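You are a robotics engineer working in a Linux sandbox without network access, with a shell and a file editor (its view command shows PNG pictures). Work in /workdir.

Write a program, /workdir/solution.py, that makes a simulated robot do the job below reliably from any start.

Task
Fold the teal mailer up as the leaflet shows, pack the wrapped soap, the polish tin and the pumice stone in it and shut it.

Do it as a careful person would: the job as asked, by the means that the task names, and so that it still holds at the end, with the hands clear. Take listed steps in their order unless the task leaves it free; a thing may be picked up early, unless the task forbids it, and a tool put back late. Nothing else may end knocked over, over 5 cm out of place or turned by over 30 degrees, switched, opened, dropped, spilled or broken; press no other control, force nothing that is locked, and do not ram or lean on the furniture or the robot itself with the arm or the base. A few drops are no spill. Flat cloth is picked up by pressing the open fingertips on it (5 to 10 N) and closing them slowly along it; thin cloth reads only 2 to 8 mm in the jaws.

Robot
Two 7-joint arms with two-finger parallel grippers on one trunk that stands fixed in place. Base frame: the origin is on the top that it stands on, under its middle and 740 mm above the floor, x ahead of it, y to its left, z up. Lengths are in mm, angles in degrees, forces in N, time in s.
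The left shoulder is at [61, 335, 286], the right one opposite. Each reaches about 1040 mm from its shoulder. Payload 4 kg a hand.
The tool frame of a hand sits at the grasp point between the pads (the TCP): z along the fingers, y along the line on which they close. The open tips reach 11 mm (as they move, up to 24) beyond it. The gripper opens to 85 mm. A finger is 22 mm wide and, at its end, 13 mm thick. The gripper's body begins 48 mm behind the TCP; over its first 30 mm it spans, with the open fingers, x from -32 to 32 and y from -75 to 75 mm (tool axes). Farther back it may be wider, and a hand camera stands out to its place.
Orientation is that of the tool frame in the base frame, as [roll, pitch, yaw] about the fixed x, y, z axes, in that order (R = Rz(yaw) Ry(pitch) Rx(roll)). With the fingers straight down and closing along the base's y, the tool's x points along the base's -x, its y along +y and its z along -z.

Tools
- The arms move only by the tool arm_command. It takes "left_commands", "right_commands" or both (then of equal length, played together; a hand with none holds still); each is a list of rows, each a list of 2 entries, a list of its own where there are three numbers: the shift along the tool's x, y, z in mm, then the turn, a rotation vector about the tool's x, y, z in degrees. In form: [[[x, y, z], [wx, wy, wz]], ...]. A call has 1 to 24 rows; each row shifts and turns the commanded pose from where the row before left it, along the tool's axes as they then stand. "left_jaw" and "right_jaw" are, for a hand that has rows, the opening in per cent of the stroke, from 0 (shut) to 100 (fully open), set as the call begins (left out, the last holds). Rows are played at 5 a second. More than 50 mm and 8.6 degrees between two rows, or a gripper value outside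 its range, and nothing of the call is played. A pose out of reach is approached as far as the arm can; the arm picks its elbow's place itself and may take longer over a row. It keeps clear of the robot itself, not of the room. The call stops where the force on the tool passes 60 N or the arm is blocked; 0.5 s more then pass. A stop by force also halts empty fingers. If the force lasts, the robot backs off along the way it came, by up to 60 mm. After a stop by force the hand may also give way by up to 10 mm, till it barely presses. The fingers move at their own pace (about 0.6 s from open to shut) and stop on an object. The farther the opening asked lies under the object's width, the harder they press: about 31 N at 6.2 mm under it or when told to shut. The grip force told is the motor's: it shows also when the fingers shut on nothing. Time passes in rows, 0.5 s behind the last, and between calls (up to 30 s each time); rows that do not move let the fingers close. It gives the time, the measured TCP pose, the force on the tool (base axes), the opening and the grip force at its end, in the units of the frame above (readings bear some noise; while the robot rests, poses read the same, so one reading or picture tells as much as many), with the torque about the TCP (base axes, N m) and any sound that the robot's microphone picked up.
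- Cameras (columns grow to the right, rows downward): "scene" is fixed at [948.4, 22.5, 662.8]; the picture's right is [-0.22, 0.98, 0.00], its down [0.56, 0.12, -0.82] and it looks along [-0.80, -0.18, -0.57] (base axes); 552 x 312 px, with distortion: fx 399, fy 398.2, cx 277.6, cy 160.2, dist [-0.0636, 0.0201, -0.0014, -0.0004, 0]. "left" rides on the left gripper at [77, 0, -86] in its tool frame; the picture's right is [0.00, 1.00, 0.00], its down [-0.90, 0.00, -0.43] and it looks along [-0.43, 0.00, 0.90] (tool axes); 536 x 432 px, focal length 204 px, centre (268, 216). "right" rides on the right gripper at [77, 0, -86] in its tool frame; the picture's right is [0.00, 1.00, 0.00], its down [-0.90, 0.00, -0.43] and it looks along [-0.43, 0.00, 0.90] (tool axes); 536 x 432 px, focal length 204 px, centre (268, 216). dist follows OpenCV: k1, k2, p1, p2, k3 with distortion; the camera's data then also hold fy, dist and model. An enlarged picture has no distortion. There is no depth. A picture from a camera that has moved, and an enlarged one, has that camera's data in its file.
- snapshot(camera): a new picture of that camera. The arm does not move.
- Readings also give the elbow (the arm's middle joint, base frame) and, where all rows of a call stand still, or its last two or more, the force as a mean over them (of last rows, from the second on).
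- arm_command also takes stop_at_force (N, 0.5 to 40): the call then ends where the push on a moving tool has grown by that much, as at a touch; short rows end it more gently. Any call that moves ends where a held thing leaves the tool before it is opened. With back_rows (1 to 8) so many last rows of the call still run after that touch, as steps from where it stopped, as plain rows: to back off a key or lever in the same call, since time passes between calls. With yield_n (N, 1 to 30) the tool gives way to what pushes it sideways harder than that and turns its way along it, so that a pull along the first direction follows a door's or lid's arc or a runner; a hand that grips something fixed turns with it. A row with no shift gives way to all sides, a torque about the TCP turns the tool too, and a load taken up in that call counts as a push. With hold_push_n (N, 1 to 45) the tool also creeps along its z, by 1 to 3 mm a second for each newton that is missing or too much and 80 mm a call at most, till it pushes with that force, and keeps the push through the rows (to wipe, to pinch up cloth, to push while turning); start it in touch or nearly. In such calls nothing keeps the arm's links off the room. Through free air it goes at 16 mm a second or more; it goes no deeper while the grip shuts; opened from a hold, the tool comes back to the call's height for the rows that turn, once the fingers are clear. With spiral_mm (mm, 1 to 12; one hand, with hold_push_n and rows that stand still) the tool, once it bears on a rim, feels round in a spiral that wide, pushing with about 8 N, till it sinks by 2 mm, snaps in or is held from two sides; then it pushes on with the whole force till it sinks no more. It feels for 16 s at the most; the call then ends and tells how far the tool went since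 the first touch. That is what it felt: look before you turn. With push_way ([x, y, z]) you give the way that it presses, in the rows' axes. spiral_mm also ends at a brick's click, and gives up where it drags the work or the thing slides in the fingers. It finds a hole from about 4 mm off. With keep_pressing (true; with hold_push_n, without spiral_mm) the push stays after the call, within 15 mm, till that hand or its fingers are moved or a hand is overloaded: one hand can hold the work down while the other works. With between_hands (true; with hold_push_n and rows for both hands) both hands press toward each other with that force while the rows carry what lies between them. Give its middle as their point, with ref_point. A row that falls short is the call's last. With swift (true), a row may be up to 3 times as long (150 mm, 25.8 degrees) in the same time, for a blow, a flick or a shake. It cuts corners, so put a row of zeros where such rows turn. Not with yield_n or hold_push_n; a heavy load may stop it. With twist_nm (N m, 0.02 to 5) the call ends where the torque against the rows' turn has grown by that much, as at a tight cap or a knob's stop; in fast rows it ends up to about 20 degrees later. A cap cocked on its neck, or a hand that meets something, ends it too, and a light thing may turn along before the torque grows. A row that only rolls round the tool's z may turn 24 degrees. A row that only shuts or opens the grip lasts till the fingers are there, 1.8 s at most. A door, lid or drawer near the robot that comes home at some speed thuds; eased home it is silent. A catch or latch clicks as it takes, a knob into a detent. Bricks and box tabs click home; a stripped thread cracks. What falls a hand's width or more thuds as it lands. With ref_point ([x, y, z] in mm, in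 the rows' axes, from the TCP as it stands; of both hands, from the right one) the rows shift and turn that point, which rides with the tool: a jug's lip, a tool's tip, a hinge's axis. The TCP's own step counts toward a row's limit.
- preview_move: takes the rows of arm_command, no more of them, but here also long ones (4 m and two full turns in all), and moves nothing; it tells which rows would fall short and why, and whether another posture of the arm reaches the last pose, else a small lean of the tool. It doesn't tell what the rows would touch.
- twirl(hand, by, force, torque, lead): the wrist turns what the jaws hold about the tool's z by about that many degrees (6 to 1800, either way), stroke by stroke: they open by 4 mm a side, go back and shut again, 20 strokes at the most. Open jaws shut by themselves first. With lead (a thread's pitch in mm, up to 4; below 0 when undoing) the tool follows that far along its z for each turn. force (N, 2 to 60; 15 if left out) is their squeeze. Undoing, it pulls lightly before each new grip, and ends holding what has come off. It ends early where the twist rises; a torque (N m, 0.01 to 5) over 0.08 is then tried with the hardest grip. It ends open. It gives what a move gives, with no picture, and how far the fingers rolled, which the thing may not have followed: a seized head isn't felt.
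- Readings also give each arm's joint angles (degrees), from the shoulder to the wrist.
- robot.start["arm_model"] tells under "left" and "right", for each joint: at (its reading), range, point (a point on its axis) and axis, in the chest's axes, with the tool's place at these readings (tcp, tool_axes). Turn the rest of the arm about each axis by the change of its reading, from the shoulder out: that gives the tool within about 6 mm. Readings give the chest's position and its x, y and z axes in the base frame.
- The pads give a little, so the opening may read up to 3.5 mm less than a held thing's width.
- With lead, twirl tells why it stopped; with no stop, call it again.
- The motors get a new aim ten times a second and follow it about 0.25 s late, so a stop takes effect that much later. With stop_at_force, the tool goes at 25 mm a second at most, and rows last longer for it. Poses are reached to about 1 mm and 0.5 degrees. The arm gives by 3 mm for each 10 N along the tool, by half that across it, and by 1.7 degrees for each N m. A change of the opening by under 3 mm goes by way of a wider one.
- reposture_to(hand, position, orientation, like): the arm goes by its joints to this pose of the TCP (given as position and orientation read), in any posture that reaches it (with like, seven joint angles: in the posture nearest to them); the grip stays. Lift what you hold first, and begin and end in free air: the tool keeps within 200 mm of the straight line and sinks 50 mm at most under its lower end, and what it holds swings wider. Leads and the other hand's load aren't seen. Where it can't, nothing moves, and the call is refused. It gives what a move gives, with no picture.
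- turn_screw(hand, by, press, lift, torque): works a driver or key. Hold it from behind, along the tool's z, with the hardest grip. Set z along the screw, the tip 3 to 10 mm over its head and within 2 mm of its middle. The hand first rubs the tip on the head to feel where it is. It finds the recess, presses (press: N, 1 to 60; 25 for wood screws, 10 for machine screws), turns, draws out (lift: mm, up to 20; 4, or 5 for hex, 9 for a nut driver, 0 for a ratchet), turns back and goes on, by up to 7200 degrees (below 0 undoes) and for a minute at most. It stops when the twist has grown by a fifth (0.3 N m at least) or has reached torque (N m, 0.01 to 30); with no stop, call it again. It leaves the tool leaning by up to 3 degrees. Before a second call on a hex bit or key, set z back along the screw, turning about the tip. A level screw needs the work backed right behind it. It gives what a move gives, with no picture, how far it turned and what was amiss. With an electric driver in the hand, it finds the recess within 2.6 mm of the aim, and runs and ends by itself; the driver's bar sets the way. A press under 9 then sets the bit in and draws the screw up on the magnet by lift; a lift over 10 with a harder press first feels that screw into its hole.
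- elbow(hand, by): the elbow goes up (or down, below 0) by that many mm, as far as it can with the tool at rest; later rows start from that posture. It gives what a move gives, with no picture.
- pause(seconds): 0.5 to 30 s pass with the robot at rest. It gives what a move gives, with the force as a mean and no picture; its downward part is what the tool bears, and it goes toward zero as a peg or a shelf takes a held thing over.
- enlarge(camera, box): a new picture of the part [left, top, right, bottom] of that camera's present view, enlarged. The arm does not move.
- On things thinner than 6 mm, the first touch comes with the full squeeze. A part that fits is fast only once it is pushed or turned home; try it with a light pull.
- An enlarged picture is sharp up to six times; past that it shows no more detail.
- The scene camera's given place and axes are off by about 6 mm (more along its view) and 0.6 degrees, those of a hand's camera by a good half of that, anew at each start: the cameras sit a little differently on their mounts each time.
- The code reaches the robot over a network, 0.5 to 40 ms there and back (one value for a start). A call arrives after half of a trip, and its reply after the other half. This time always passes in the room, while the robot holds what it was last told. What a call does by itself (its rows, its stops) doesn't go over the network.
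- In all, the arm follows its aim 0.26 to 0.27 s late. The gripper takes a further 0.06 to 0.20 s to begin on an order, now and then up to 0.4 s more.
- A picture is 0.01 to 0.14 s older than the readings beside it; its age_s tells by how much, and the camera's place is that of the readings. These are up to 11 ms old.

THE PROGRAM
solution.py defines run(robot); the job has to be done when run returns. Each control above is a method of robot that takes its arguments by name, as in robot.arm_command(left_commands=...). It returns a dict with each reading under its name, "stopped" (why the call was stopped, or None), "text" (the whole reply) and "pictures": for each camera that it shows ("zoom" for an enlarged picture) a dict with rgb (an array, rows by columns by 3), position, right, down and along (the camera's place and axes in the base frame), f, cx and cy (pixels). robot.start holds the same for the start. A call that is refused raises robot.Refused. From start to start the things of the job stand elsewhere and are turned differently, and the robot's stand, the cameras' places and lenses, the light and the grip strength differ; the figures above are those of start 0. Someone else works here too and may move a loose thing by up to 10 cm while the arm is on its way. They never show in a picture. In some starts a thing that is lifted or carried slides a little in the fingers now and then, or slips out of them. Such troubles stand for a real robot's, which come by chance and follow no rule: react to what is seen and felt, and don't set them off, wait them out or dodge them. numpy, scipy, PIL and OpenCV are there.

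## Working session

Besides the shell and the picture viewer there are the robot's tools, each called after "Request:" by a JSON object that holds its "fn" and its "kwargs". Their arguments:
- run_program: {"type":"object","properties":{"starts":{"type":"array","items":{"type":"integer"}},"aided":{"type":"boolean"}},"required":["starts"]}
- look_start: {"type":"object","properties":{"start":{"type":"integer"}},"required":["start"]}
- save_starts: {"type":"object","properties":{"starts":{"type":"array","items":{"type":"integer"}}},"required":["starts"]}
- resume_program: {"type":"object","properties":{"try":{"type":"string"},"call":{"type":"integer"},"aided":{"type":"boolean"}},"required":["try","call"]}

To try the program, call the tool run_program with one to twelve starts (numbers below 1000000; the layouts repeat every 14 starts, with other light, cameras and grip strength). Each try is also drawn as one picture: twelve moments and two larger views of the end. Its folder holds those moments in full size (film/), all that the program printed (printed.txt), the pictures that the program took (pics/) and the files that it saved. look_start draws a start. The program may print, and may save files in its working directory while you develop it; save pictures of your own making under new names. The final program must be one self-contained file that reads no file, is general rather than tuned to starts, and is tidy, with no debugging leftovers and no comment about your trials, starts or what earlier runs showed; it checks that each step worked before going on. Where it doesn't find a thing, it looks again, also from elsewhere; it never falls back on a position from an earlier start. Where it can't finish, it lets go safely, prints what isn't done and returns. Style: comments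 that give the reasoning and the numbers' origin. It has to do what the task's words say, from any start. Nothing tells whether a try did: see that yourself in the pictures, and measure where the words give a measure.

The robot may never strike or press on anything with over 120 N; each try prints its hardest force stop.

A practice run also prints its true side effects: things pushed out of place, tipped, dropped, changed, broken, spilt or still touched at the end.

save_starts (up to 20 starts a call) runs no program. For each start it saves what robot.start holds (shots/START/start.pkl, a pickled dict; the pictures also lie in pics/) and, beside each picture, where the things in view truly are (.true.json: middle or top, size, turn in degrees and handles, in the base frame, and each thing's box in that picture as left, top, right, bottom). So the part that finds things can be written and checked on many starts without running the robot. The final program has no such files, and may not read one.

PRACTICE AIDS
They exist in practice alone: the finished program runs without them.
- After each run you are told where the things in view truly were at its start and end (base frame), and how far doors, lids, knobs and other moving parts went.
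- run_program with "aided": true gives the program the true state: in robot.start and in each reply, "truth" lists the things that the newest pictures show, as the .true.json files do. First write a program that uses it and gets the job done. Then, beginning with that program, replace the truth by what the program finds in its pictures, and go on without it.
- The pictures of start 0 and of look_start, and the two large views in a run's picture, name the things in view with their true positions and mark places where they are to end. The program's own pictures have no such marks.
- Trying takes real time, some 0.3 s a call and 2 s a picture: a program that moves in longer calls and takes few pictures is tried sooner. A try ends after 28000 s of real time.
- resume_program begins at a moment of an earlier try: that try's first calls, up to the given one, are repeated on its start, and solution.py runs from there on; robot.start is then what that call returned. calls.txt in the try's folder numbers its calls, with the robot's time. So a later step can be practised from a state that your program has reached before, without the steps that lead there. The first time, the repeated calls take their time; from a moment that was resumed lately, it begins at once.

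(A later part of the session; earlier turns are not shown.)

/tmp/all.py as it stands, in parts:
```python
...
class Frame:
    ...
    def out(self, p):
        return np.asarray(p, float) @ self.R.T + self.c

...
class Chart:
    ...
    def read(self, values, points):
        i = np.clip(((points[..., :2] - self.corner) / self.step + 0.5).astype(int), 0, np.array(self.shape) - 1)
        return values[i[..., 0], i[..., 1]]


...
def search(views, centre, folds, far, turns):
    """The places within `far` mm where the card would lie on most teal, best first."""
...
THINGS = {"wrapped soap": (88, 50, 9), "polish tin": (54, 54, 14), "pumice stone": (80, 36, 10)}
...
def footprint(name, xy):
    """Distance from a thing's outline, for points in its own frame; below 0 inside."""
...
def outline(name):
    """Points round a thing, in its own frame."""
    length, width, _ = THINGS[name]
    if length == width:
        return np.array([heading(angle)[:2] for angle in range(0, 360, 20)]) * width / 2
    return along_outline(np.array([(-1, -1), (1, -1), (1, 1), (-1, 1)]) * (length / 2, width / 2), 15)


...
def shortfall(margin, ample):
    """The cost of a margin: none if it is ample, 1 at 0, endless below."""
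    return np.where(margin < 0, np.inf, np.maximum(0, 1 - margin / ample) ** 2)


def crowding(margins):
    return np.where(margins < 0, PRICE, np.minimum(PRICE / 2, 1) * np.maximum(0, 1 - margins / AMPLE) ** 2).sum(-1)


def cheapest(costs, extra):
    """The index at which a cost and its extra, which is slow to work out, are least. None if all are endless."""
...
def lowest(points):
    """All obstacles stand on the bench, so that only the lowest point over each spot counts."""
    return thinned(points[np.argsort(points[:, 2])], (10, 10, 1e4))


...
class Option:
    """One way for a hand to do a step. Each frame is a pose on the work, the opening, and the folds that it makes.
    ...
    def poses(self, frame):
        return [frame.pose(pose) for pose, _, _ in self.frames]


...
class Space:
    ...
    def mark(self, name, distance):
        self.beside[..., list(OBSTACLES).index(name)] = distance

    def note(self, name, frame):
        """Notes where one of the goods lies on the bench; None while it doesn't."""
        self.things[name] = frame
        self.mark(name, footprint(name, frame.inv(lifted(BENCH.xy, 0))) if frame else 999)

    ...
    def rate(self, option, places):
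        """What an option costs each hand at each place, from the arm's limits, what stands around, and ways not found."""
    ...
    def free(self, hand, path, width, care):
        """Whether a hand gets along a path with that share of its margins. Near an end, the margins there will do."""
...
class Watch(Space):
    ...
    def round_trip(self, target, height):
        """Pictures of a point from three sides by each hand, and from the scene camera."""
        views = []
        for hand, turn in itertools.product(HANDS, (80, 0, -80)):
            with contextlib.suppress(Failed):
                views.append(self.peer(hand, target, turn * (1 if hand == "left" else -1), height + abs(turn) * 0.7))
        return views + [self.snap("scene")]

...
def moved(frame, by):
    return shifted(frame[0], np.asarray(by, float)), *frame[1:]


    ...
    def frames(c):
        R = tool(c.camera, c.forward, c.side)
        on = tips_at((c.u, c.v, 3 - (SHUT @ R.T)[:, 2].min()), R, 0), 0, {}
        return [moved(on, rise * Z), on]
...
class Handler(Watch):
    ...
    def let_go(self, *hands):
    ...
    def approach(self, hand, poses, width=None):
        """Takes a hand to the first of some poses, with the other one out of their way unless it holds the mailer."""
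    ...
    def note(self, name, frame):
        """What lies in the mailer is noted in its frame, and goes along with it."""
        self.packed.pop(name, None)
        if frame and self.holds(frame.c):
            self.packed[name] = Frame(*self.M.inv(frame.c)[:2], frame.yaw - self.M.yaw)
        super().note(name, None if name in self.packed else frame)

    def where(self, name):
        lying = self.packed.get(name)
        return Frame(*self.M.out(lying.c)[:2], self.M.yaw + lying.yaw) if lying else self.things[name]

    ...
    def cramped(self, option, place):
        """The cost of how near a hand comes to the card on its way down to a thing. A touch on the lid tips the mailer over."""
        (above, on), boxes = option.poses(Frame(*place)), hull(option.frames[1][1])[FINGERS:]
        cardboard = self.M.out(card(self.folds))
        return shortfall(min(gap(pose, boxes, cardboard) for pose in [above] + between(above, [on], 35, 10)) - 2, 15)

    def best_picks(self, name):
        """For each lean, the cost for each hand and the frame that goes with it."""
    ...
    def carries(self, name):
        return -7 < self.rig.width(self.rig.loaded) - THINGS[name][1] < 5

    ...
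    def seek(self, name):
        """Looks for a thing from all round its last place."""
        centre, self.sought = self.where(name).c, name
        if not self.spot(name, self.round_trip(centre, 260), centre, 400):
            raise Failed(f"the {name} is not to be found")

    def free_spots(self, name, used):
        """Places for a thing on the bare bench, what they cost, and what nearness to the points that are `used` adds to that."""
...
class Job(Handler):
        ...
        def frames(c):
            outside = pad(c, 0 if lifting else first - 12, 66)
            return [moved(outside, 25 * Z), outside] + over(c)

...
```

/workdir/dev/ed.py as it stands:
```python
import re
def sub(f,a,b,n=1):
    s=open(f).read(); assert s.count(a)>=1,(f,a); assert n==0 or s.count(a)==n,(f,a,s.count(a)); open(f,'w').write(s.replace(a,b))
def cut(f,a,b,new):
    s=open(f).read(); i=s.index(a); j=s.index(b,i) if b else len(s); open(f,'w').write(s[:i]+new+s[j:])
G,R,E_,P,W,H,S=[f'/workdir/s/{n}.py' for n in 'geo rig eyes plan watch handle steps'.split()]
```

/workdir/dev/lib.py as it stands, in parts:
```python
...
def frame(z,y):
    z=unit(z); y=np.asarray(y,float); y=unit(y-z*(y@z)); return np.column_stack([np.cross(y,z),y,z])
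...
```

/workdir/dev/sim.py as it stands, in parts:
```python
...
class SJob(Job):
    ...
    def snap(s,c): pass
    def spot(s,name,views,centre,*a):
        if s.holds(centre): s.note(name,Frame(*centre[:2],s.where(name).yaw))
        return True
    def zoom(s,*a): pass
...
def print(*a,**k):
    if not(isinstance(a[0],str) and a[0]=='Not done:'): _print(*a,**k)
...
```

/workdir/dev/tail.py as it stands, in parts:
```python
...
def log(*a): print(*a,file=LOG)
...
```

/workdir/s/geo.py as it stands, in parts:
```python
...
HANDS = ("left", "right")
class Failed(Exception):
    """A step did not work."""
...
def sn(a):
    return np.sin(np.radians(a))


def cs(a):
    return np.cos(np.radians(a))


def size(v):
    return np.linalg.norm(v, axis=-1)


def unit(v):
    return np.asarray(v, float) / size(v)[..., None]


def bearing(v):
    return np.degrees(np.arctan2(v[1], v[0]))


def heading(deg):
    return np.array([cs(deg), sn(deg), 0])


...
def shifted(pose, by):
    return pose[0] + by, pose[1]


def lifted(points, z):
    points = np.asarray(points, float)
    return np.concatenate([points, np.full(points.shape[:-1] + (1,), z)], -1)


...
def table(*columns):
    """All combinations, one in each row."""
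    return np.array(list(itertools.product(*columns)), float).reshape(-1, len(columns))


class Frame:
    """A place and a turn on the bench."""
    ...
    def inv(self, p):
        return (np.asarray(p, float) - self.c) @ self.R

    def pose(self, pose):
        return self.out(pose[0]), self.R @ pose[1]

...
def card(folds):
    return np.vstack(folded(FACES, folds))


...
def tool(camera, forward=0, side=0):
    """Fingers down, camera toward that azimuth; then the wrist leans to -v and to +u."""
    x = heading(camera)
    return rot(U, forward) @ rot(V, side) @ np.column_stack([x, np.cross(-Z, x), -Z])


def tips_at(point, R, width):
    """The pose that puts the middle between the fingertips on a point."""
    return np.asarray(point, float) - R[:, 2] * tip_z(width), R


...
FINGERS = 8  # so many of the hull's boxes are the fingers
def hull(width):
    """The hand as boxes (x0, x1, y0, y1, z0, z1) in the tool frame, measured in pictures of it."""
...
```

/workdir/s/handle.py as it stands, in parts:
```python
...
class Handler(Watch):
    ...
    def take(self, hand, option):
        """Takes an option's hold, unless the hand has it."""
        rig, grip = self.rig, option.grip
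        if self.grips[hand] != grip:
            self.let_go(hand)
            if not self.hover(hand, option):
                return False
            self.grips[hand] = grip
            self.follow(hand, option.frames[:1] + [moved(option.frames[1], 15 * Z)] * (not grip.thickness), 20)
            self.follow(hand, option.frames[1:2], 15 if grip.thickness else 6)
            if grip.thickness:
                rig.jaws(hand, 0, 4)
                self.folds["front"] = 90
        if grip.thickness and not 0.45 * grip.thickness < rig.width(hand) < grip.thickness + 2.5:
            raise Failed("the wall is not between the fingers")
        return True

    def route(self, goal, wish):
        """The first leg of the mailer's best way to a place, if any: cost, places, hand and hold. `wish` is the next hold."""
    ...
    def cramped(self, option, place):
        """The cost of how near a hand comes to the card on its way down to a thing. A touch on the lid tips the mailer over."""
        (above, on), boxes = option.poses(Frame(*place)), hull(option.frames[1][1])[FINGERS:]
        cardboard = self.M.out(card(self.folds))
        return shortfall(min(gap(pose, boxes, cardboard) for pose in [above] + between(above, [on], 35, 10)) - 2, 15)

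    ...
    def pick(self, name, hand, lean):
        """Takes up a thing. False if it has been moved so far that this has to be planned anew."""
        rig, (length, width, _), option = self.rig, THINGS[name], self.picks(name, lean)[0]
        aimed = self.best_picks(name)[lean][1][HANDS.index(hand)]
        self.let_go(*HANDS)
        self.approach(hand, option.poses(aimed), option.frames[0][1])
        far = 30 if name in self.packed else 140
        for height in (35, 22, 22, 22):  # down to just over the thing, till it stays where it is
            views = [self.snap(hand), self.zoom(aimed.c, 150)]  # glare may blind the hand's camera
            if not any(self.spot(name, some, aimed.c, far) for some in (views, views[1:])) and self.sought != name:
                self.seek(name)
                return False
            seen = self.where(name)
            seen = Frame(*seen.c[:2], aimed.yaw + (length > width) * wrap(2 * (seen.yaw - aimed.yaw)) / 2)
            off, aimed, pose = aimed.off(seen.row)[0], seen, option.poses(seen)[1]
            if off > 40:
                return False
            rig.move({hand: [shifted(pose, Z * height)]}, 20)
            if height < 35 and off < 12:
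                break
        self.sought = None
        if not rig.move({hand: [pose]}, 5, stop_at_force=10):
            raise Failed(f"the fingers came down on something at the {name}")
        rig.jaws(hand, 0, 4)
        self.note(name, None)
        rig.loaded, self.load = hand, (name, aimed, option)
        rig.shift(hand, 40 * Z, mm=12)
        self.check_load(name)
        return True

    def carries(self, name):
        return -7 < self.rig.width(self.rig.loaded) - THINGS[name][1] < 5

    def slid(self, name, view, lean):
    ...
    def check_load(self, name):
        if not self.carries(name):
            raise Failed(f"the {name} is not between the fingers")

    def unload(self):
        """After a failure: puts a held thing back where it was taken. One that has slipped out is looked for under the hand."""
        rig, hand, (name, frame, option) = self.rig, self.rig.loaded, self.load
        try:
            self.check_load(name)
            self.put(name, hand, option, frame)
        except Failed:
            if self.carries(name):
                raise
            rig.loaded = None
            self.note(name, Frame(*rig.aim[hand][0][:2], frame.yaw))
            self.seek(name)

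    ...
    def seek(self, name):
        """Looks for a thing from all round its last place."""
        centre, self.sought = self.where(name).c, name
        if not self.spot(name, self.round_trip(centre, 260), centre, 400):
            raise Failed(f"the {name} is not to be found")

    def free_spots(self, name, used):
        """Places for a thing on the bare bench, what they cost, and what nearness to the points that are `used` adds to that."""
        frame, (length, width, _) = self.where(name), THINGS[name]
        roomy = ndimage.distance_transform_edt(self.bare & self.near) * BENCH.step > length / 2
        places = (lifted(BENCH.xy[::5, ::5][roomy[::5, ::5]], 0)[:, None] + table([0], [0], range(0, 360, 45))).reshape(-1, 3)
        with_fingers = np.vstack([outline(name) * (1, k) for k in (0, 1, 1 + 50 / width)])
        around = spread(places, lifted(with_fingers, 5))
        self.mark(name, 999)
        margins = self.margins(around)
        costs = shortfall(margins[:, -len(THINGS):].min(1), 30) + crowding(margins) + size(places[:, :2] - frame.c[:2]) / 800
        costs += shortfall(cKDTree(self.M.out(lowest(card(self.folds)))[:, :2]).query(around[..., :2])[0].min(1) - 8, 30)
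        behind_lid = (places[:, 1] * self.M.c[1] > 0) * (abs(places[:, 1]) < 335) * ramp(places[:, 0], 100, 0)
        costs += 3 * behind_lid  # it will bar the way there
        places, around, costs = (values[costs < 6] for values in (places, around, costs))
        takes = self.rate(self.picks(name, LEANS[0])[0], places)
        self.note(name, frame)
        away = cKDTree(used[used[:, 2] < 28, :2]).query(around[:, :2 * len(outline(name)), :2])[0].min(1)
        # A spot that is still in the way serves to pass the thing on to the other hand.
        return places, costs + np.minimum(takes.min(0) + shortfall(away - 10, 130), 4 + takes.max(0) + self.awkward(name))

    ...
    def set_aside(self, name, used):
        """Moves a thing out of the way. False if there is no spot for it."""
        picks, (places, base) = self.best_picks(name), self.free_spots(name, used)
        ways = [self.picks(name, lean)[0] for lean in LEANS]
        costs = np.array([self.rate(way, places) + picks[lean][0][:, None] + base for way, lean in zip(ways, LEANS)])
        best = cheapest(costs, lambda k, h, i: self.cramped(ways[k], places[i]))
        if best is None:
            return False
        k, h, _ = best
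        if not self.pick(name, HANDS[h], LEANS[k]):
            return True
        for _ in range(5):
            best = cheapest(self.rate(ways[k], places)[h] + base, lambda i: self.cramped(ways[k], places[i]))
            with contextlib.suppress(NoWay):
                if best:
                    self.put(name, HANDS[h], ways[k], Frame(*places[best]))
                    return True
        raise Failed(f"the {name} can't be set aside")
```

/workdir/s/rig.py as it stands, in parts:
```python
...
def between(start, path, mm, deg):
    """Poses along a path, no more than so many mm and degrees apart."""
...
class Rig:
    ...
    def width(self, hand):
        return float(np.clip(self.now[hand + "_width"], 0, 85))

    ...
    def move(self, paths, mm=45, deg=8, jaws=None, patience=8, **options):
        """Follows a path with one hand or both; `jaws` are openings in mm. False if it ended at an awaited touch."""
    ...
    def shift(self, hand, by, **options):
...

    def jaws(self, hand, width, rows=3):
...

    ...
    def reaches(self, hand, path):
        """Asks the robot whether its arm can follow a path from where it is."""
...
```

```bash
cd /workdir; grep -n "^===" runs/087_start81/log.txt | tail -8 | cut -c1-80; k=$(grep "^===.*pack the polish" runs/087_start81/log.txt | head -1 | cut -d' ' -f2); awk -v a=$k '/^===/{k=$2} k>=a&&k<=a+2' runs/087_start81/log.txt | grep -v "settle" | sed 's/  */ /g; s/dM=//; s/, /,/g' | cut -c1-150 | awk '/^FAILED/{print; f=1; next} /^===/{f=0} !f || /put|set_down|see/' | head -90
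```

```text
362:=== 12 pack the wrapped soap call 446 t 612 cpu 58
394:=== 13 push the wrapped soap aside call 482 t 655 cpu 59
407:=== 14 pack the polish tin call 497 t 674 cpu 60
450:=== 15 pack the polish tin call 565 t 742 cpu 64
489:=== 16 pack the polish tin call 629 t 812 cpu 69
529:=== 17 pack the polish tin call 696 t 876 cpu 71
587:=== 18 pack the polish tin call 787 t 953 cpu 74
640:=== 19 pack the polish tin call 874 t 1033 cpu 76
=== 14 pack the polish tin call 497 t 674 cpu 60
 plan 2.25 at [292.9 26.7 104.4] stay right [lea=(15,0) tur=-90] hold [None] 0.2s
500 680s travel L[795,-99,249] F[1,1,0] w58.6 [0,-1],-0.4 
501 elbow left [-56,31,32,76,-17,78,73] 
502 elbow right [-4,12,31,102,-6,68,67] 
505 688s travel R[346,19,105] F[1,-1,0] w71.2 [0,-1],-0.4 
507 elbow right [80,55,13,55,-24,62,-124] 
 see polish tin [186. 363. 0.] true [186.0,361.0,9.0] -163.0
510 691s pick R[354,23,47] F[0,0,1] w71.2 [0,-1],-0.4 
 see polish tin [151. 346. 0.] true [136.0,336.0,9.0] -160.0
513 692s pick R[351,32,45] F[-1,0,0] w71.2 OFF[7,-26,12] [0,-1],-0.4 REACH : row 2 (row 2: the arm would meet the robot's body; short by 14.0 mm and 0
FAILED a pose was out of reach
=== 15 pack the polish tin call 565 t 742 cpu 64
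 plan 4.34 at [290.1 26.3 104.4] stay right [lea=(15,0) tur=-90] hold [None] 0.7s
568 750s travel L[734,-71,247] F[0,0,0] w58.6 [0,-4],-0.4 
570 elbow left [-42,24,48,90,-18,74,78] 
571 elbow right [54,18,-26,85,8,79,60] 
574 759s travel R[341,53,110] F[0,0,1] w71.2 [0,-4],-0.4 
 see polish tin [126. 331. 0.] true [115.0,326.0,9.0] -159.0
577 760s pick R[335,73,69] F[0,-1,-1] w71.2 OFF[3,-7,19] [0,-4],-0.4 REACH : row 3 (row 3: the arm would meet the robot's body; short by 5.0 mm and 0.
FAILED a pose was out of reach
=== 16 pack the polish tin call 629 t 812 cpu 69
 plan 6.41 at [290.6 26.4 104.4] stay left [lea=(0,0) tur=-90] hold [None] 0.0s
630 elbow left [29,11,18,102,-4,68,64] 
633 819s travel L[332,79,111] F[0,0,0] w71.0 [0,-3],-0.4 
635 elbow left [20,31,27,136,-9,58,16] 
 see polish tin [125. 329. 0.] true [115.0,326.0,9.0] -159.0
638 823s pick L[334,80,49] F[0,0,0] w71.0 [0,-3],-0.4 
 see polish tin [132. 323. 0.] true [115.0,326.0,9.0] -159.0
641 824s pick L[326,74,36] F[0,0,0] w71.0 [0,-3],-0.4 
642 825s pick L[327,75,13] F[0,0,0] w71.0 [0,-3],-0.4 
643 827s pick L[328,80,7] F[-1,1,0] w0.4 [0,-3],-0.4 
644 829s pick L[328,80,48] F[0,0,1] w0.4 [0,-3],-0.4 
FAILED the polish tin is not between the fingers
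```

```bash
cd /workdir; for r in 087_start81 087_start71; do k=$(grep "^===.*pack the polish" runs/$r/log.txt | head -1 | cut -d' ' -f2); [ $r = 087_start81 ] && k=17; awk -v a=$k '/^===/{k=$2} k>=a&&k<=a+3' runs/$r/log.txt | grep -v "settle\|elbow\|travel" | sed 's/  */ /g; s/dM=//; s/, /,/g' | cut -c1-130 | awk '/^FAILED/{print; f=1; next} /^===/{f=0} !f || /put|set_down|see/' | head -$([ $r = 087_start81 ] && echo 14 || echo 70); done; ls runs/087_start81/pics | grep png | awk -F_ '$1>=555 && $1<=725' | tr '\n' ' '
```

```text
=== 17 pack the polish tin call 696 t 876 cpu 71
 plan 2.49 at [290.6 26.4 104.4] stay right [lea=(15,0) tur=-90] hold [None] 1.0s
704 884s swing R[214,70,269] F[0,1,0] w71.2 [0,-3],-0.4 
705 887s swing R[292,21,235] F[1,0,-1] w71.2 [0,-3],-0.4 
713 892s pick R[315,42,46] F[0,0,-1] w71.2 [0,-3],-0.4 
716 893s pick R[317,42,33] F[1,0,0] w71.2 [0,-3],-0.4 
717 895s pick R[317,41,11] F[-1,0,0] w71.2 [0,-3],-0.4 
718 897s pick R[318,43,3] F[0,0,0] w0.0 [0,-3],-0.4 
719 898s pick R[318,43,43] F[0,1,0] w0.0 [0,-3],-0.4 
FAILED the polish tin is not between the fingers
=== 18 pack the polish tin call 787 t 953 cpu 74
 plan 1.64 at [290.6 26.4 104.4] stay right [lea=(0,0) tur=-90] hold [None] 0.9s
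795 962s swing R[259,-37,251] F[0,-1,0] w70.9 [0,-3],-0.4 
796 964s swing R[309,35,122] F[0,0,0] w70.9 [0,-3],-0.4 
=== 14 pack the polish tin call 544 t 685 cpu 57
 plan 2.00 at [240.3 -47.9 104.9] stay right [lea=(15,0) tur=-90] hold [None] 0.2s
546 689s swing L[337,-373,184] F[0,-1,-1] w58.4 [-1,-2],0.1 
547 693s swing L[852,-181,249] F[0,1,1] w58.4 [-1,-2],0.1 
 see polish tin [177. 315. 0.] true [178.0,314.0,9.0] -1.0
558 705s pick R[366,-34,48] F[1,0,0] w71.2 [-1,-2],0.1 
 see polish tin [115. 288. 0.] true [103.0,287.0,9.0] -4.0
 plan 6.41 at [240.3 -47.9 104.9] stay left [lea=(0,0) tur=-90] hold [None] 0.0s
 see polish tin [ 93. 275. 0.] true [91.0,284.0,9.0] -4.0
568 710s pick R[349,48,71] F[0,0,-1] w71.2 OFF[2,-7,22] [-1,-2],0.1 REACH : row 3 (row 3: the arm would meet the robot's body; sho
FAILED a pose was out of reach
=== 15 pack the polish tin call 616 t 761 cpu 61
 plan 6.86 at [239.2 -48.1 104.6] stay left [lea=(0,0) tur=90] hold [None] 0.2s
619 769s swing R[202,68,208] F[0,0,0] w71.2 [-1,-3],0.4 
620 773s swing R[337,56,118] F[0,0,0] w71.2 [-1,-3],0.4 
640 787s swing L[301,-6,270] F[0,0,1] w58.4 [-1,-3],0.4 
641 789s swing L[258,51,241] F[-1,0,1] w58.4 [-1,-3],0.4 
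651 798s swing L[281,-224,271] F[0,1,0] w58.4 [-1,-3],0.4 
653 804s swing L[855,-173,248] F[0,1,1] w58.4 [-1,-3],0.4 
673 822s swing R[252,106,307] F[0,-1,1] w71.2 [-1,-3],0.4 
675 825s swing R[314,193,305] F[0,1,0] w71.2 [-1,-3],0.4 
 see polish tin [ 95. 278. 0.] true [91.0,284.0,9.0] -4.0
 plan 6.86 at [239.2 -48.1 104.6] stay left [lea=(0,0) tur=90] hold [None] 0.2s
685 834s swing R[263,141,209] F[1,0,0] w71.2 [-1,-3],0.4 
686 838s swing R[341,54,118] F[1,0,0] w71.2 [-1,-3],0.4 
 see polish tin [ 91. 277. 0.] true [91.0,284.0,9.0] -4.0
691 840s pick R[348,61,49] F[-1,0,0] w71.2 [-1,-3],0.4 
 see polish tin [ 89. 268. 0.] true [91.0,284.0,9.0] -4.0
694 841s pick R[339,65,37] F[0,-1,0] w71.2 [-1,-3],0.4 
695 842s pick R[339,66,15] F[-1,1,0] w71.2 [-1,-3],0.4 
696 844s pick R[344,67,10] F[-1,0,2] w0.0 [-1,-3],0.4 
697 845s pick R[344,67,17] F[0,-1,2] w0.0 [-1,-3],0.4 STOP stopped in row 3 (right hand): the held thing left the tool; the comman
FAILED stopped in row 3 (right hand): the held thing left the tool; the commanded pose is now the measured one
=== 16 pack the polish tin call 751 t 898 cpu 65
 plan 2.66 at [239.2 -48.1 104.6] stay right [lea=(15,0) tur=-90] hold [None] 0.2s
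754 904s swing R[266,68,176] F[0,0,0] w71.2 [-1,-3],0.4 
759 907s pick R[306,57,49] F[0,0,0] w71.2 [-1,-3],0.4 
762 908s pick R[306,58,36] F[1,0,1] w71.2 [-1,-3],0.4 
763 909s pick R[305,58,13] F[0,0,0] w71.2 [-1,-3],0.4 
764 911s pick R[310,57,6] F[0,0,0] w0.0 [-1,-3],0.4 
765 912s pick R[310,57,47] F[0,1,0] w0.0 [-1,-3],0.4 
FAILED the polish tin is not between the fingers
=== 17 pack the polish tin call 817 t 964 cpu 68
 plan 1.16 at [239.2 -48.1 104.6] stay right [lea=(0,0) tur=-90] hold [None] 0.3s
820 971s swing R[211,131,207] F[0,0,1] w71.1 [-1,-3],0.4 
821 974s swing R[283,64,114] F[0,-1,0] w71.1 [-1,-3],0.4 
828 978s pick R[284,63,42] F[-1,0,1] w71.1 [-1,-3],0.4 
831 979s pick R[283,63,29] F[-1,0,-1] w71.1 [-1,-3],0.4 
832 980s pick R[283,64,7] F[0,0,1] w71.1 [-1,-3],0.4 
833 982s pick R[283,64,1] F[0,0,0] w40.2 [-1,-3],0.4 
834 983s pick R[284,65,42] F[0,1,0] w40.2 [-1,-3],0.4 
FAILED the polish tin is not between the fingers
557_right.png 558_zoom.png 560_right.png 561_zoom.png 578_left.png 585_left.png 591_left.png 602_right.png 607_right.png 615_right.png 616_scene.png 626_right.png 627_zoom.png 643_left.png 651_left.png 657_left.png 668_right.png 673_right.png 680_right.png 681_scene.png 688_left.png 689_zoom.png 691_left.png 692_zoom.png 705_left.png 709_left.png 717_left.png 
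```

```bash
cd /workdir; python3 - <<'E'
import cv2,numpy as np
d='runs/087_start81/pics/'
ims=[cv2.imread(d+n+'.png') for n in ('557_right','560_right','626_right','688_left','558_zoom','561_zoom','627_zoom','689_zoom')]
ims=[cv2.resize(i,(480,387)) if k<4 else cv2.resize(i,(480,271)) for k,i in enumerate(ims)]
cv2.imwrite('/tmp/v.png',np.vstack([np.hstack(ims[:4]),np.hstack(ims[4:])]))
E
grep -n "THINGS =" -A3 s/*.py | cut -c1-200
```

```text
s/eyes.py:208:THINGS = {"wrapped soap": (88, 50, 9), "polish tin": (54, 54, 14), "pumice stone": (80, 36, 10)}
s/eyes.py-209-
s/eyes.py-210-
s/eyes.py-211-def likeness(view, name, tints, boxed=False):
```

View /tmp/v.png

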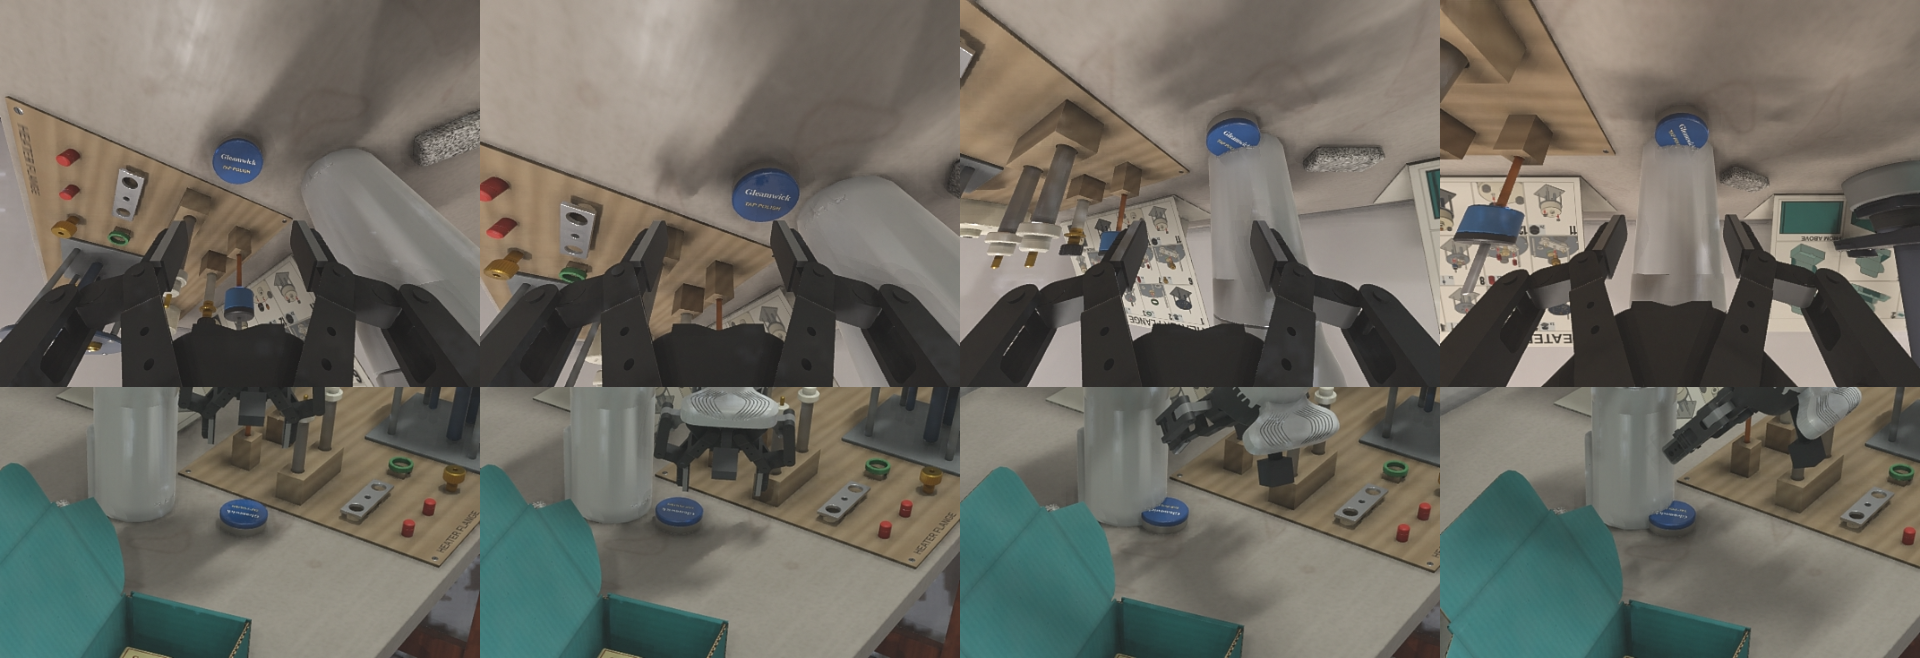

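```bash
cd /workdir; sed -n 32,100p s/eyes.py; sed -n 205,263p s/eyes.py
```

```text
class View:
    """A picture. `mount` is how its camera sits other than told: three shifts (mm) and three turns (degrees)."""

    def __init__(self, camera, picture, mount, robot_parts):
        self.camera, self.mount = camera, mount
        self.position = np.array(picture["position"], float)
        self.axes = np.array([picture["right"], picture["down"], picture["along"]], float)
        self.f = np.array([picture["f"], picture.get("fy") or picture["f"]])
        self.centre = np.array([picture["cx"], picture["cy"]])
        self.rgb = np.array(picture["rgb"], np.float32)
        if picture.get("dist") is not None:
            lens = np.array([[self.f[0], 0, self.centre[0]], [0, self.f[1], self.centre[1]], [0, 0, 1]])
            self.rgb = cv2.undistort(self.rgb, lens, np.array(picture["dist"], float))
        r, g, b = np.moveaxis(cv2.GaussianBlur(self.rgb, (0, 0), 0.7), -1, 0)
        # (g - r) / (g + r) is 0.2 and more on the card, also in shade, and below 0.05 on bench, floor and robot.
        self.green = g - r
        self.teal = (g - r > 0.1 * (g + r) + 2) & (abs(b - g) < 0.17 * g + 3)
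        self.tint = np.dstack([np.log((r + 8) / (g + 8)), np.log((b + 8) / (g + 8))])
        robot = paint(np.zeros(g.shape, np.uint8), [self.project(p[self.depth(p) > 15]) for p in robot_parts])
        self.open = np.float32(cv2.dilate(robot, np.ones((9, 9), np.uint8)) == 0)
        self.open[[0, -1]] = self.open[:, [0, -1]] = 0
        self.vote = np.where(self.teal, 1, -self.open)

    def depth(self, points):
        return (points - self.position) @ self.axes[2]

    def project(self, points):
        d = ((points - self.position) @ self.axes.T - self.mount[:3]) @ Rotation.from_rotvec(self.mount[3:], True).as_matrix()
        return d[..., :2] / np.maximum(d[..., 2:], 1) * self.f + self.centre

    def shadow(self, corners):
        """Which pixels the panels cover."""
        outlines = np.split(self.project(np.vstack(corners)), np.cumsum([len(c) for c in corners]))
        return paint(np.zeros(self.teal.shape, np.uint8), outlines)

    def edges(self, rim, corners, reach):
        """Looks for the card's outline up to `reach` mm beside where the model has it.

        Gives the rim points that should show, on which face of the card, the way out in the picture, the
        size of a pixel in mm, and the pixels where the outline is (nan where none was found)."""
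        pixels, depth, covered = self.project(rim), self.depth(rim[:, 0]), np.float32(self.shadow(corners))
        out = (pixels[:, 2] - pixels[:, 0])[:, ::-1] * (1, -1)
        out /= size(out)[:, None] + 1e-9
        ahead, behind = (sample(covered, pixels[:, :1] + way * out[:, None]) for way in (4, -4))
        out *= np.where(ahead < behind, 1, -1)
        face = (((pixels[:, 1] - pixels[:, 0]) * out).sum(1) > 0).astype(int)
        at = pixels[np.arange(len(rim)), face]
        probes = at[:, None] + np.array([[-3], [2.5], [6]]) * out[:, None]
        index = np.flatnonzero((abs(sample(covered, probes) - (1, 0, 0)).sum(1) < 0.2)
                               & (sample(self.open, probes)[:, 1] > 0.9) & (depth > 40))
        at, out, pixel = at[index], out[index], depth[index] / self.f[0]
        steps = np.arange(-45, 45.1, 0.5)
        line = at[:, None] + steps[:, None] * out[:, None]
        drop = -ndimage.gaussian_filter1d(sample(self.green, line), 2, axis=1, order=1)
        teal, other_stuff = sample(self.vote, line) > 0, sample(self.vote, line) < 0
        away = abs(steps) / np.maximum(2.5, reach / pixel)[:, None]
        score = drop * np.roll(teal, 6, 1) * np.roll(other_stuff, -6, 1) * np.maximum(0, 1 - away ** 2) ** 0.2
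        peak = drop * (abs(steps - steps[score.argmax(1), None]) < 1.1)
        peak = np.maximum(0, peak - 0.8 * peak.max(1, keepdims=True)) + 1e-9
        found = at + out * (peak @ steps / peak.sum(1))[:, None]
        found[score.max(1) < 1] = np.nan
        return index, face[index], out, pixel, found


def shape_of(M, folds):
    """The card's rim points (lower face, upper face, a step along the rim) and its panels' corners, in the base frame."""
    return M.out(np.vstack(folded(RIMS, folds))), [M.out(corners) for corners in folded(CORNERS, folds)]




# length, width, and the height at which a thing's colour gives its middle from any side; all are 18 mm tall
THINGS = {"wrapped soap": (88, 50, 9), "polish tin": (54, 54, 14), "pumice stone": (80, 36, 10)}


def likeness(view, name, tints, boxed=False):
    """How much each pixel looks like a thing (cream, blue, or speckled grey), and how much it speaks against an outline of it.

    Glare can wash out these colours, but not the card's: in the mailer, whatever is not teal counts too."""
    red, blue = np.moveaxis(view.tint - tints[view.camera], -1, 0)
    yellowish = ramp(blue, -0.06, -0.14)  # like the soap, and the neighbours' wooden boards
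    if name == "wrapped soap":
        like = yellowish * ramp(red + 0.2 * blue, 0.08, 0.03) * ~view.teal
    elif name == "polish tin":
        glaring = ramp(blue, 0.05, 0.11) * ramp(red, -0.02, -0.06) * ~view.teal
        like = np.maximum(ramp(blue, 0.22, 0.34) * ramp(red, -0.1, -0.2), 0.7 * glaring)
    else:
        light = cv2.GaussianBlur(np.log(view.rgb.sum(2) + 30), (0, 0), 0.6)
        speckle = cv2.medianBlur(abs(light - cv2.medianBlur(light, 5)), 5)
        like = ramp(speckle, 0.006, 0.018) * ramp(np.hypot(red, blue), 0.16, 0.1)
    like = np.maximum(like, 0.7 * boxed * ~view.teal)
    return np.dstack([like, np.maximum(like, 0.5 * yellowish)])


def footprint(name, xy):
    """Distance from a thing's outline, for points in its own frame; below 0 inside."""
    length, width, _ = THINGS[name]
    if length == width:
        return size(xy[..., :2]) - width / 2
    over = abs(xy[..., :2]) - (length / 2, width / 2)
    return size(np.maximum(over, 0)) + np.minimum(over.max(-1), 0)


def outline(name):
    """Points round a thing, in its own frame."""
    length, width, _ = THINGS[name]
    if length == width:
        return np.array([heading(angle)[:2] for angle in range(0, 360, 20)]) * width / 2
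    return along_outline(np.array([(-1, -1), (1, -1), (1, 1), (-1, 1)]) * (length / 2, width / 2), 15)


def find(views, looks, name, chart, allowed, above=0):
    """Where a thing's shape is most filled with its look and least ringed by it or by wood. Gives place and score (1 at best)."""
    turns = np.arange(0, 180, 10) if THINGS[name][0] > THINGS[name][1] else np.zeros(1)
    for ring_from in (4, 0):  # first the right spot, then the exact place
        like, unlike, seen = blend(views, looks, chart, THINGS[name][2] + above)
        window, best = Chart((0, 0), 64, chart.step), (-np.inf,)
        barred = 1.0 * ~BENCH.read(allowed, chart.xy)
        for yaw in turns:
            beside, score = footprint(name, window.xy @ rot(Z, yaw)[:2, :2]), -barred
            inside = ramp(beside / chart.step, 0.5, -0.5)
            for image, part in ((like, inside), (-unlike, (1 - inside) * (beside > ring_from - 1) * (beside < ring_from + 14))):
                total, shown = (cv2.filter2D(np.float32(a), -1, part / part.sum(), borderType=cv2.BORDER_CONSTANT)
                                for a in (image, seen))
                score = score + total / np.maximum(shown, 0.6)
            best = max(best, (score.max(), *chart.xy.reshape(-1, 2)[score.argmax()], yaw))
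        chart, turns = Chart(best[1:3], 76, 1), best[3] + (np.arange(-8, 8.1, 1) if len(turns) > 1 else turns)
    return Frame(*best[1:]), best[0]
```

```bash
cd /workdir; python3 - <<'E'
import re,glob,numpy as np
for f in sorted(glob.glob('runs/0[678]*_start*/log.txt')):
    last={}; touched=set(); out=[]
    L=open(f).read().split('\n')
    if not any(l.startswith('=== 1 ') for l in L): continue
    cur=None; n=0
    for l in L:
        m=re.match(r'\s+see (\w+ \w+) \[.*?\] true \[([-\d.]+), ([-\d.]+)',l)
        if m:
            name=m[1]; p=np.array([float(m[2]),float(m[3])]); cur=name; n+=1
            if name in last and name not in touched and np.linalg.norm(p-last[name])>8:
                d=p-last[name]; out.append(f"{name[-4:]} {last[name].astype(int)}->{p.astype(int)} {np.linalg.norm(d):.0f}@{np.degrees(np.arctan2(d[1],d[0])):.0f}")
            last[name]=p; touched.discard(name)
        elif cur and re.search(r'set_down|push_out|FAILED',l): touched.add(cur)
    if n>4: print(f[5:16],out)
E
```

```text
063_start11 []
065_start32 []
065_start36 []
065_start39 []
070_start3/ []
070_start32 []
070_start36 []
071_start14 []
071_start21 ['soap [381  53]->[439  11] 72@-36']
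075_start13 []
075_start14 ['tone [236 161]->[198 202] 56@133']
075_start16 ['soap [284 -67]->[310  16] 87@73']
076_start16 []
076_start5/ []
076_start6/ []
077_start1/ []
077_start10 []
077_start16 ['soap [284 -67]->[287 -57] 10@73']
077_start9/ ['soap [321 261]->[300 205] 60@-111']
080_start53 []
080_start54 []
080_start56 ['soap [166 224]->[187 274] 54@67']
080_start63 []
081_start45 []
081_start46 []
081_start49 []
081_start50 ['soap [300 222]->[298 230] 8@104']
082_start44 ['tone [  38 -148]->[  -3 -197] 64@-130']
082_start48 []
082_start55 [' tin [148   0]->[202  19] 57@19']
087_start70 []
087_start71 [' tin [178 314]->[103 287] 80@-160', ' tin [103 287]->[ 91 284] 12@-166']
087_start77 []
087_start79 []
087_start81 [' tin [186 361]->[136 336] 56@-153']
087_start82 []
```

```bash
cd /workdir; python3 - <<'E'
exec(open('dev/ed.py').read())
sub(E_,'''                score = score + total / np.maximum(shown, 0.6)
''','''                # What is mostly hidden scores less, but its exact place must not be drawn toward the open.
                score = score + total / np.maximum(shown, 0.6 if ring_from else np.sqrt(0.6 * np.maximum(shown, 0.02)))
''')
sub(H,'''        (above, on), boxes = option.poses(Frame(*place)), hull(option.frames[1][1])[FINGERS:]
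''','''        (above, *rest), boxes = option.poses(Frame(*place)), hull(option.frames[1][1])[FINGERS:]
''')
sub(H,"between(above, [on], 35, 10)","between(above, rest, 35, 10)")
sub(H,'''            if off > 40:
                return False
''','''            if off > 40 or off > 4 and not rig.reaches(hand, [pose]):
                return False
''')
sub(H,'''        rig.jaws(hand, 0, 4)
        self.note(name, None)
        rig.loaded, self.load = hand, (name, aimed, option)
''','''        rig.jaws(hand, 0, 4)
        if not self.carries(name, hand):
            rig.jaws(hand, option.frames[1][1])
            raise Failed(f"the fingers missed the {name}")
        self.note(name, None)
        rig.loaded, self.load = hand, (name, aimed, option)
''')
sub(H,'''    def carries(self, name):
        return -7 < self.rig.width(self.rig.loaded) - THINGS[name][1] < 5
''','''    def carries(self, name, hand):
        return -7 < self.rig.width(hand) - THINGS[name][1] < 5
''')
sub(H,"        if not self.carries(name):\n            raise Failed(f\"the {name} is not between","        if not self.carries(name, self.rig.loaded):\n            raise Failed(f\"the {name} is not between")
sub(H,"            if self.carries(name):\n","            if self.carries(name, hand):\n")
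sub(H,'''        centre, self.sought = self.where(name).c, name
        if not self.spot(name, self.round_trip(centre, 260), centre, 400):
            raise Failed(f"the {name} is not to be found")
''','''        centre, self.sought = self.where(name).c, None
        if not self.spot(name, self.round_trip(centre, 260), centre, 400):
            raise Failed(f"the {name} is not to be found")
        self.sought = name

    def draw_out(self, name):
        """A thing may get pushed under a foot of the robot. A fingertip on its outer end drags it out. False if it lies free."""
        def dragging(camera, lean):
            on = tips_at((0, 11 * cs(lean), 18 + 11 * sn(lean)), tool(camera, lean), 0), 0, {}
            return Option([moved(on, (0, -20, 50)), on, moved(on, -85 * V)], lean / 100)

        rig, frame, (length, width, _) = self.rig, self.where(name), THINGS[name]
        foot = min((p * (1, 1, 0) for p in (Z, *rig.shoulder.values())), key=lambda p: size(p - frame.c))
        beside = footprint(name, frame.inv(foot))
        if beside > 100 or beside > 52 and min(costs.min() for costs, _ in self.best_picks(name).values()) < 3:
            return False
        rim, away = frame.out(lifted(outline(name), 0)), unit(frame.c - foot)
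        inner = frame.out(lifted(outline(name) * (1 - 16 / length, 1 - 16 / width), 0))
        places = (*inner[(inner @ away).argmax(), :2], bearing(away) + 90) + table([0], [0], range(-45, 46, 15))
        ends = rim + 85 * np.array([heading(yaw - 90) for yaw in places[:, 2]])[:, None]
        ways = [dragging(camera, lean) for camera in (90, -90) for lean in (25, 40, 52)]
        self.mark(name, 999)
        costs = np.array([self.rate(way, places) for way in ways]) + self.room_at(ends)
        self.note(name, frame)
        best = cheapest(costs, lambda k, h, i: self.cramped(ways[k], places[i]))
        if best is None:
            return False
        hand, (above, on, end) = HANDS[best[1]], ways[best[0]].poses(Frame(*places[best[2]]))
        self.let_go(*HANDS)
        self.approach(hand, [above, on, end], 0)
        rig.move({hand: [shifted(on, 8 * Z)]}, 15)
        if not rig.move({hand: [shifted(on, -6 * Z)]}, 3, stop_at_force=4):
            rig.move({hand: [shifted(rig.aim[hand], end[0] - on[0])]}, 5, hold_push_n=8, push_way=(-on[1][2]).tolist())
            rig.aim[hand] = rig.pose(hand)
        rig.shift(hand, 70 * Z, mm=20)
        if not self.spot(name, [self.snap(hand), self.zoom(end[0], 150)], end[0], 140):
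            self.seek(name)
        return True

    def room_at(self, points):
        """What it costs to have one of the goods at each set of points, from what stands near and from the card."""
        margins, cardboard = self.margins(points), cKDTree(self.M.out(lowest(card(self.folds)))[:, :2])
        return (shortfall(margins[:, -len(THINGS):].min(1), 30) + crowding(margins)
                + shortfall(cardboard.query(points[..., :2])[0].min(1) - 8, 30))
''')
sub(H,'''        margins = self.margins(around)
        costs = shortfall(margins[:, -len(THINGS):].min(1), 30) + crowding(margins) + size(places[:, :2] - frame.c[:2]) / 800
        costs += shortfall(cKDTree(self.M.out(lowest(card(self.folds)))[:, :2]).query(around[..., :2])[0].min(1) - 8, 30)
''','''        costs = self.room_at(around) + size(places[:, :2] - frame.c[:2]) / 800
''')
sub(H,'''        picks, (places, base) = self.best_picks(name), self.free_spots(name, used)
''','''        if self.draw_out(name):
            return True
        picks, (places, base) = self.best_picks(name), self.free_spots(name, used)
''')
E
grep -n "def tool" -A8 s/geo.py; ./b 087_start81 15 6 2>/dev/null
```

```text
216:def tool(camera, forward=0, side=0):
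217-    """Fingers down, camera toward that azimuth; then the wrist leans to -v and to +u."""
218-    x = heading(camera)
219-    return rot(U, forward) @ rot(V, side) @ np.column_stack([x, np.cross(-Z, x), -Z])
220-
221-
222-def tips_at(point, R, width):
223-    """The pose that puts the middle between the fingertips on a point."""
224-    return np.asarray(point, float) - R[:, 2] * tip_z(width), R
runs/087_start81 call 565
built
```

Request:
{"fn": "resume_program", "kwargs": {"try": "087_start81", "call": 565, "aided": true}}

```text
start 81: the program ran to its end; ended at 869 s after 117 calls; force stops 0; side effects: none; picture: runs/088_start81/film.png
truly, at the start (base frame, mm): teal mailer middle [258.0, -1.0, 2.0], turned 102.0 degrees; wrapped soap middle [321.0, 319.0, 9.0], turned -66.0 degrees; teal mailer inside top [254.0, -2.0, 3.0], turned 102.0 degrees; polish tin middle [186.0, 361.0, 9.0], turned -163.0 degrees; pumice stone middle [4.0, 225.0, 9.0], turned -121.0 degrees; teal mailer front wall middle [343.0, 16.0, 2.0], turned to 0.0 degrees (shut 90.0, open 0.0); teal mailer right front ear middle [316.0, 138.0, 2.0], turned to -0.0 degrees (shut 90.0, open 0.0); terminal cap middle [345.0, 445.0, 13.0], turned 90.0 degrees; teal mailer left front ear middle [367.0, -106.0, 2.0], turned to -0.0 degrees (shut 90.0, open 0.0); terminal cap middle [345.0, 500.0, 13.0], turned 90.0 degrees; brass thumb nut middle [345.0, 565.0, 18.0], turned 90.0 degrees; teal mailer right outer wall middle [231.0, 130.0, 2.0], turned to -0.0 degrees (shut 90.0, open 0.0); clamp bar middle [282.0, 473.0, 14.0], turned 90.0 degrees; teal mailer left outer wall middle [285.0, -132.0, 2.0], turned to -0.0 degrees (shut 90.0, open 0.0); heating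 element middle [205.0, 510.0, 68.0], turned 90.0 degrees; teal mailer right wall top middle [224.0, 163.0, 2.0], turned to 0.0 degrees (shut 90.0, open 0.0)
truly, at the end (base frame, mm): teal mailer middle [295.0, 28.0, 2.0], turned 104.0 degrees; wrapped soap middle [275.0, 75.0, 12.0], turned 15.0 degrees; teal mailer inside top [291.0, 27.0, 3.0], turned 104.0 degrees; polish tin middle [302.0, -22.0, 12.0], turned -86.0 degrees; pumice stone middle [285.0, 29.0, 12.0], turned 16.0 degrees; flange cover middle [155.0, 890.0, 37.0], turned 90.0 degrees; tall peg middle [275.0, -445.0, 59.0], turned 90.0 degrees; heater flange middle [285.0, 695.0, 94.0], turned 90.0 degrees; ball finial middle [348.0, -448.0, 17.0], turned 90.0 degrees; tall peg middle [275.0, -388.0, 59.0], turned 90.0 degrees; tall peg middle [210.0, -445.0, 59.0], turned 90.0 degrees; ball finial middle [348.0, -388.0, 17.0], turned 90.0 degrees; tall peg middle [210.0, -388.0, 59.0], turned 90.0 degrees; drainer frame middle [275.0, -650.0, 20.0], turned 90.0 degrees; anode rod middle [125.0, 560.0, 60.0], turned 90.0 degrees; heater flange leaflet middle [-89.0, 695.0, 133.0], turned 90.0 degrees
truly, parts that move: teal mailer front wall turns from 90 (shut) to 0 (open) degrees: 0 at the start, 0 to 147.5 on the way, 89.4 at the end; teal mailer right front ear turns from 90 (shut) to 0 (open) degrees: -0 at the start, -29.8 to 161.2 on the way, 89.5 at the end; teal mailer left front ear turns from 90 (shut) to 0 (open) degrees: -0 at the start, -29.8 to 164.7 on the way, 89.5 at the end; teal mailer right outer wall turns from 90 (shut) to 0 (open) degrees: -0 at the start, -0.1 to 90.4 on the way, 89.6 at the end; teal mailer left outer wall turns from 90 (shut) to 0 (open) degrees: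 -0 at the start, -0 to 90.4 on the way, 89.6 at the end; teal mailer right wall top turns from 90 (shut) to 0 (open) degrees: 0 at the start, -0.4 to 85.9 on the way, 82.1 at the end; teal mailer left inner wall turns from 90 (shut) to 0 (open) degrees: 0 at the start, 0 to 109.9 on the way, 97.8 at the end; teal mailer back wall turns from 90 (shut) to 0 (open) degrees: -0 at the start, -0 to 150.2 on the way, 84.1 at the end
Not done: fold the first wing, fold the second wing, fold the tuck flap, shut the lid
calls 682 pics 24 t 869 cpu 6
```

```bash
cd /workdir; ./sm2 088_start81; W=130 ./lg 088_start81 15 | grep -v "elbow\|swing" | head -50
```

```text
## 088_start81
 | 15 pack polish tin 3.8 6.4 0.4 | 16 push polish tin aside 0.0 | 17 pack pumice stone 0.7
=== 15 pack the polish tin call 565 t 0 cpu 1
 plan 3.84 at [290.1 26.3 104.4] stay right [lea=(15,0) tur=-90] hold [None] 0.2s
 see polish tin [117. 328. 0.] true [115.0,326.0,9.0] -159.0
578 preview right hand would fall short: row 1 (row 1: the arm would meet the robot's body; short by 50.0 mm and 0.0 degrees; anot
 plan 6.41 at [290.1 26.3 104.4] stay left [lea=(0,0) tur=-90] hold [None] 0.0s
585 765s draw_out R[335,80,35] F[1,1,0] w0.0 [0,-5],-0.4 
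586 766s draw_out R[336,78,27] F[-1,0,1] w0.0 [0,-5],-0.4 STOP stopped in row 5 (right hand): the force on the tool changed by as 
587 770s draw_out R[277,22,27] F[2,2,7] w0.0 [0,-5],-0.4 
588 772s draw_out R[275,21,91] F[0,0,0] w0.0 [0,-5],-0.4 
 see polish tin [185.4 284.5 0. ] true [185.0,285.0,9.0] -159.0
 plan 0.43 at [290.1 26.3 104.4] stay right [lea=(0,0) tur=-90] hold [None] 0.0s
 see polish tin [185.4 286.5 0. ] true [185.0,285.0,9.0] -159.0
607 790s pick R[278,35,44] F[0,0,0] w70.9 [0,-5],-0.4 
 see polish tin [185.4 286.5 0. ] true [185.0,285.0,9.0] -159.0
610 791s pick R[278,35,30] F[0,1,0] w70.9 [0,-5],-0.4 
611 792s pick R[278,36,8] F[0,1,0] w70.9 [0,-5],-0.4 
612 794s pick R[279,36,5] F[1,0,0] w53.1 [0,-5],-0.4 
613 795s pick R[278,37,44] F[0,0,0] w53.1 [0,-5],-0.4 
 look#623 [289.6 27.2 104.7] [-1,-5],-0.7 share 0.00 bw=90/84 l=-34/-30 0.3s
 slid [-1.9 -0.5 -0. ] true [ 2. 0. -16.] 0
624 804s lay_in R[-24,3,95] F[0,0,0] w53.1 [-1,-5],-0.7 
625 806s set_down R[-25,4,33] F[0,0,0] w53.1 [-1,-5],-0.7 
626 808s set_down R[-24,3,10] F[0,-1,0] w53.1 [-1,-5],-0.7 
627 810s set_down R[-24,3,12] F[0,-1,0] w62.5 [-1,-5],-0.7 
628 811s lay_in R[-25,2,98] F[1,0,0] w62.5 [-1,-5],-0.7 
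 look#630 [287.5 26.2 104.7] [0,-8],-0.7 share 0.00 bw=92/84 l=-37/-30 0.1s
 see polish tin [293.7 3.2 0. ] true [295.0,3.0,12.0] -86.0
 lies [ -23.9 -0.2 -104.7]
 packed (' soap',[50.0,8.0],[12.0],-89) ('h tin',[-24.0,6.0],[12.0],-190)
```

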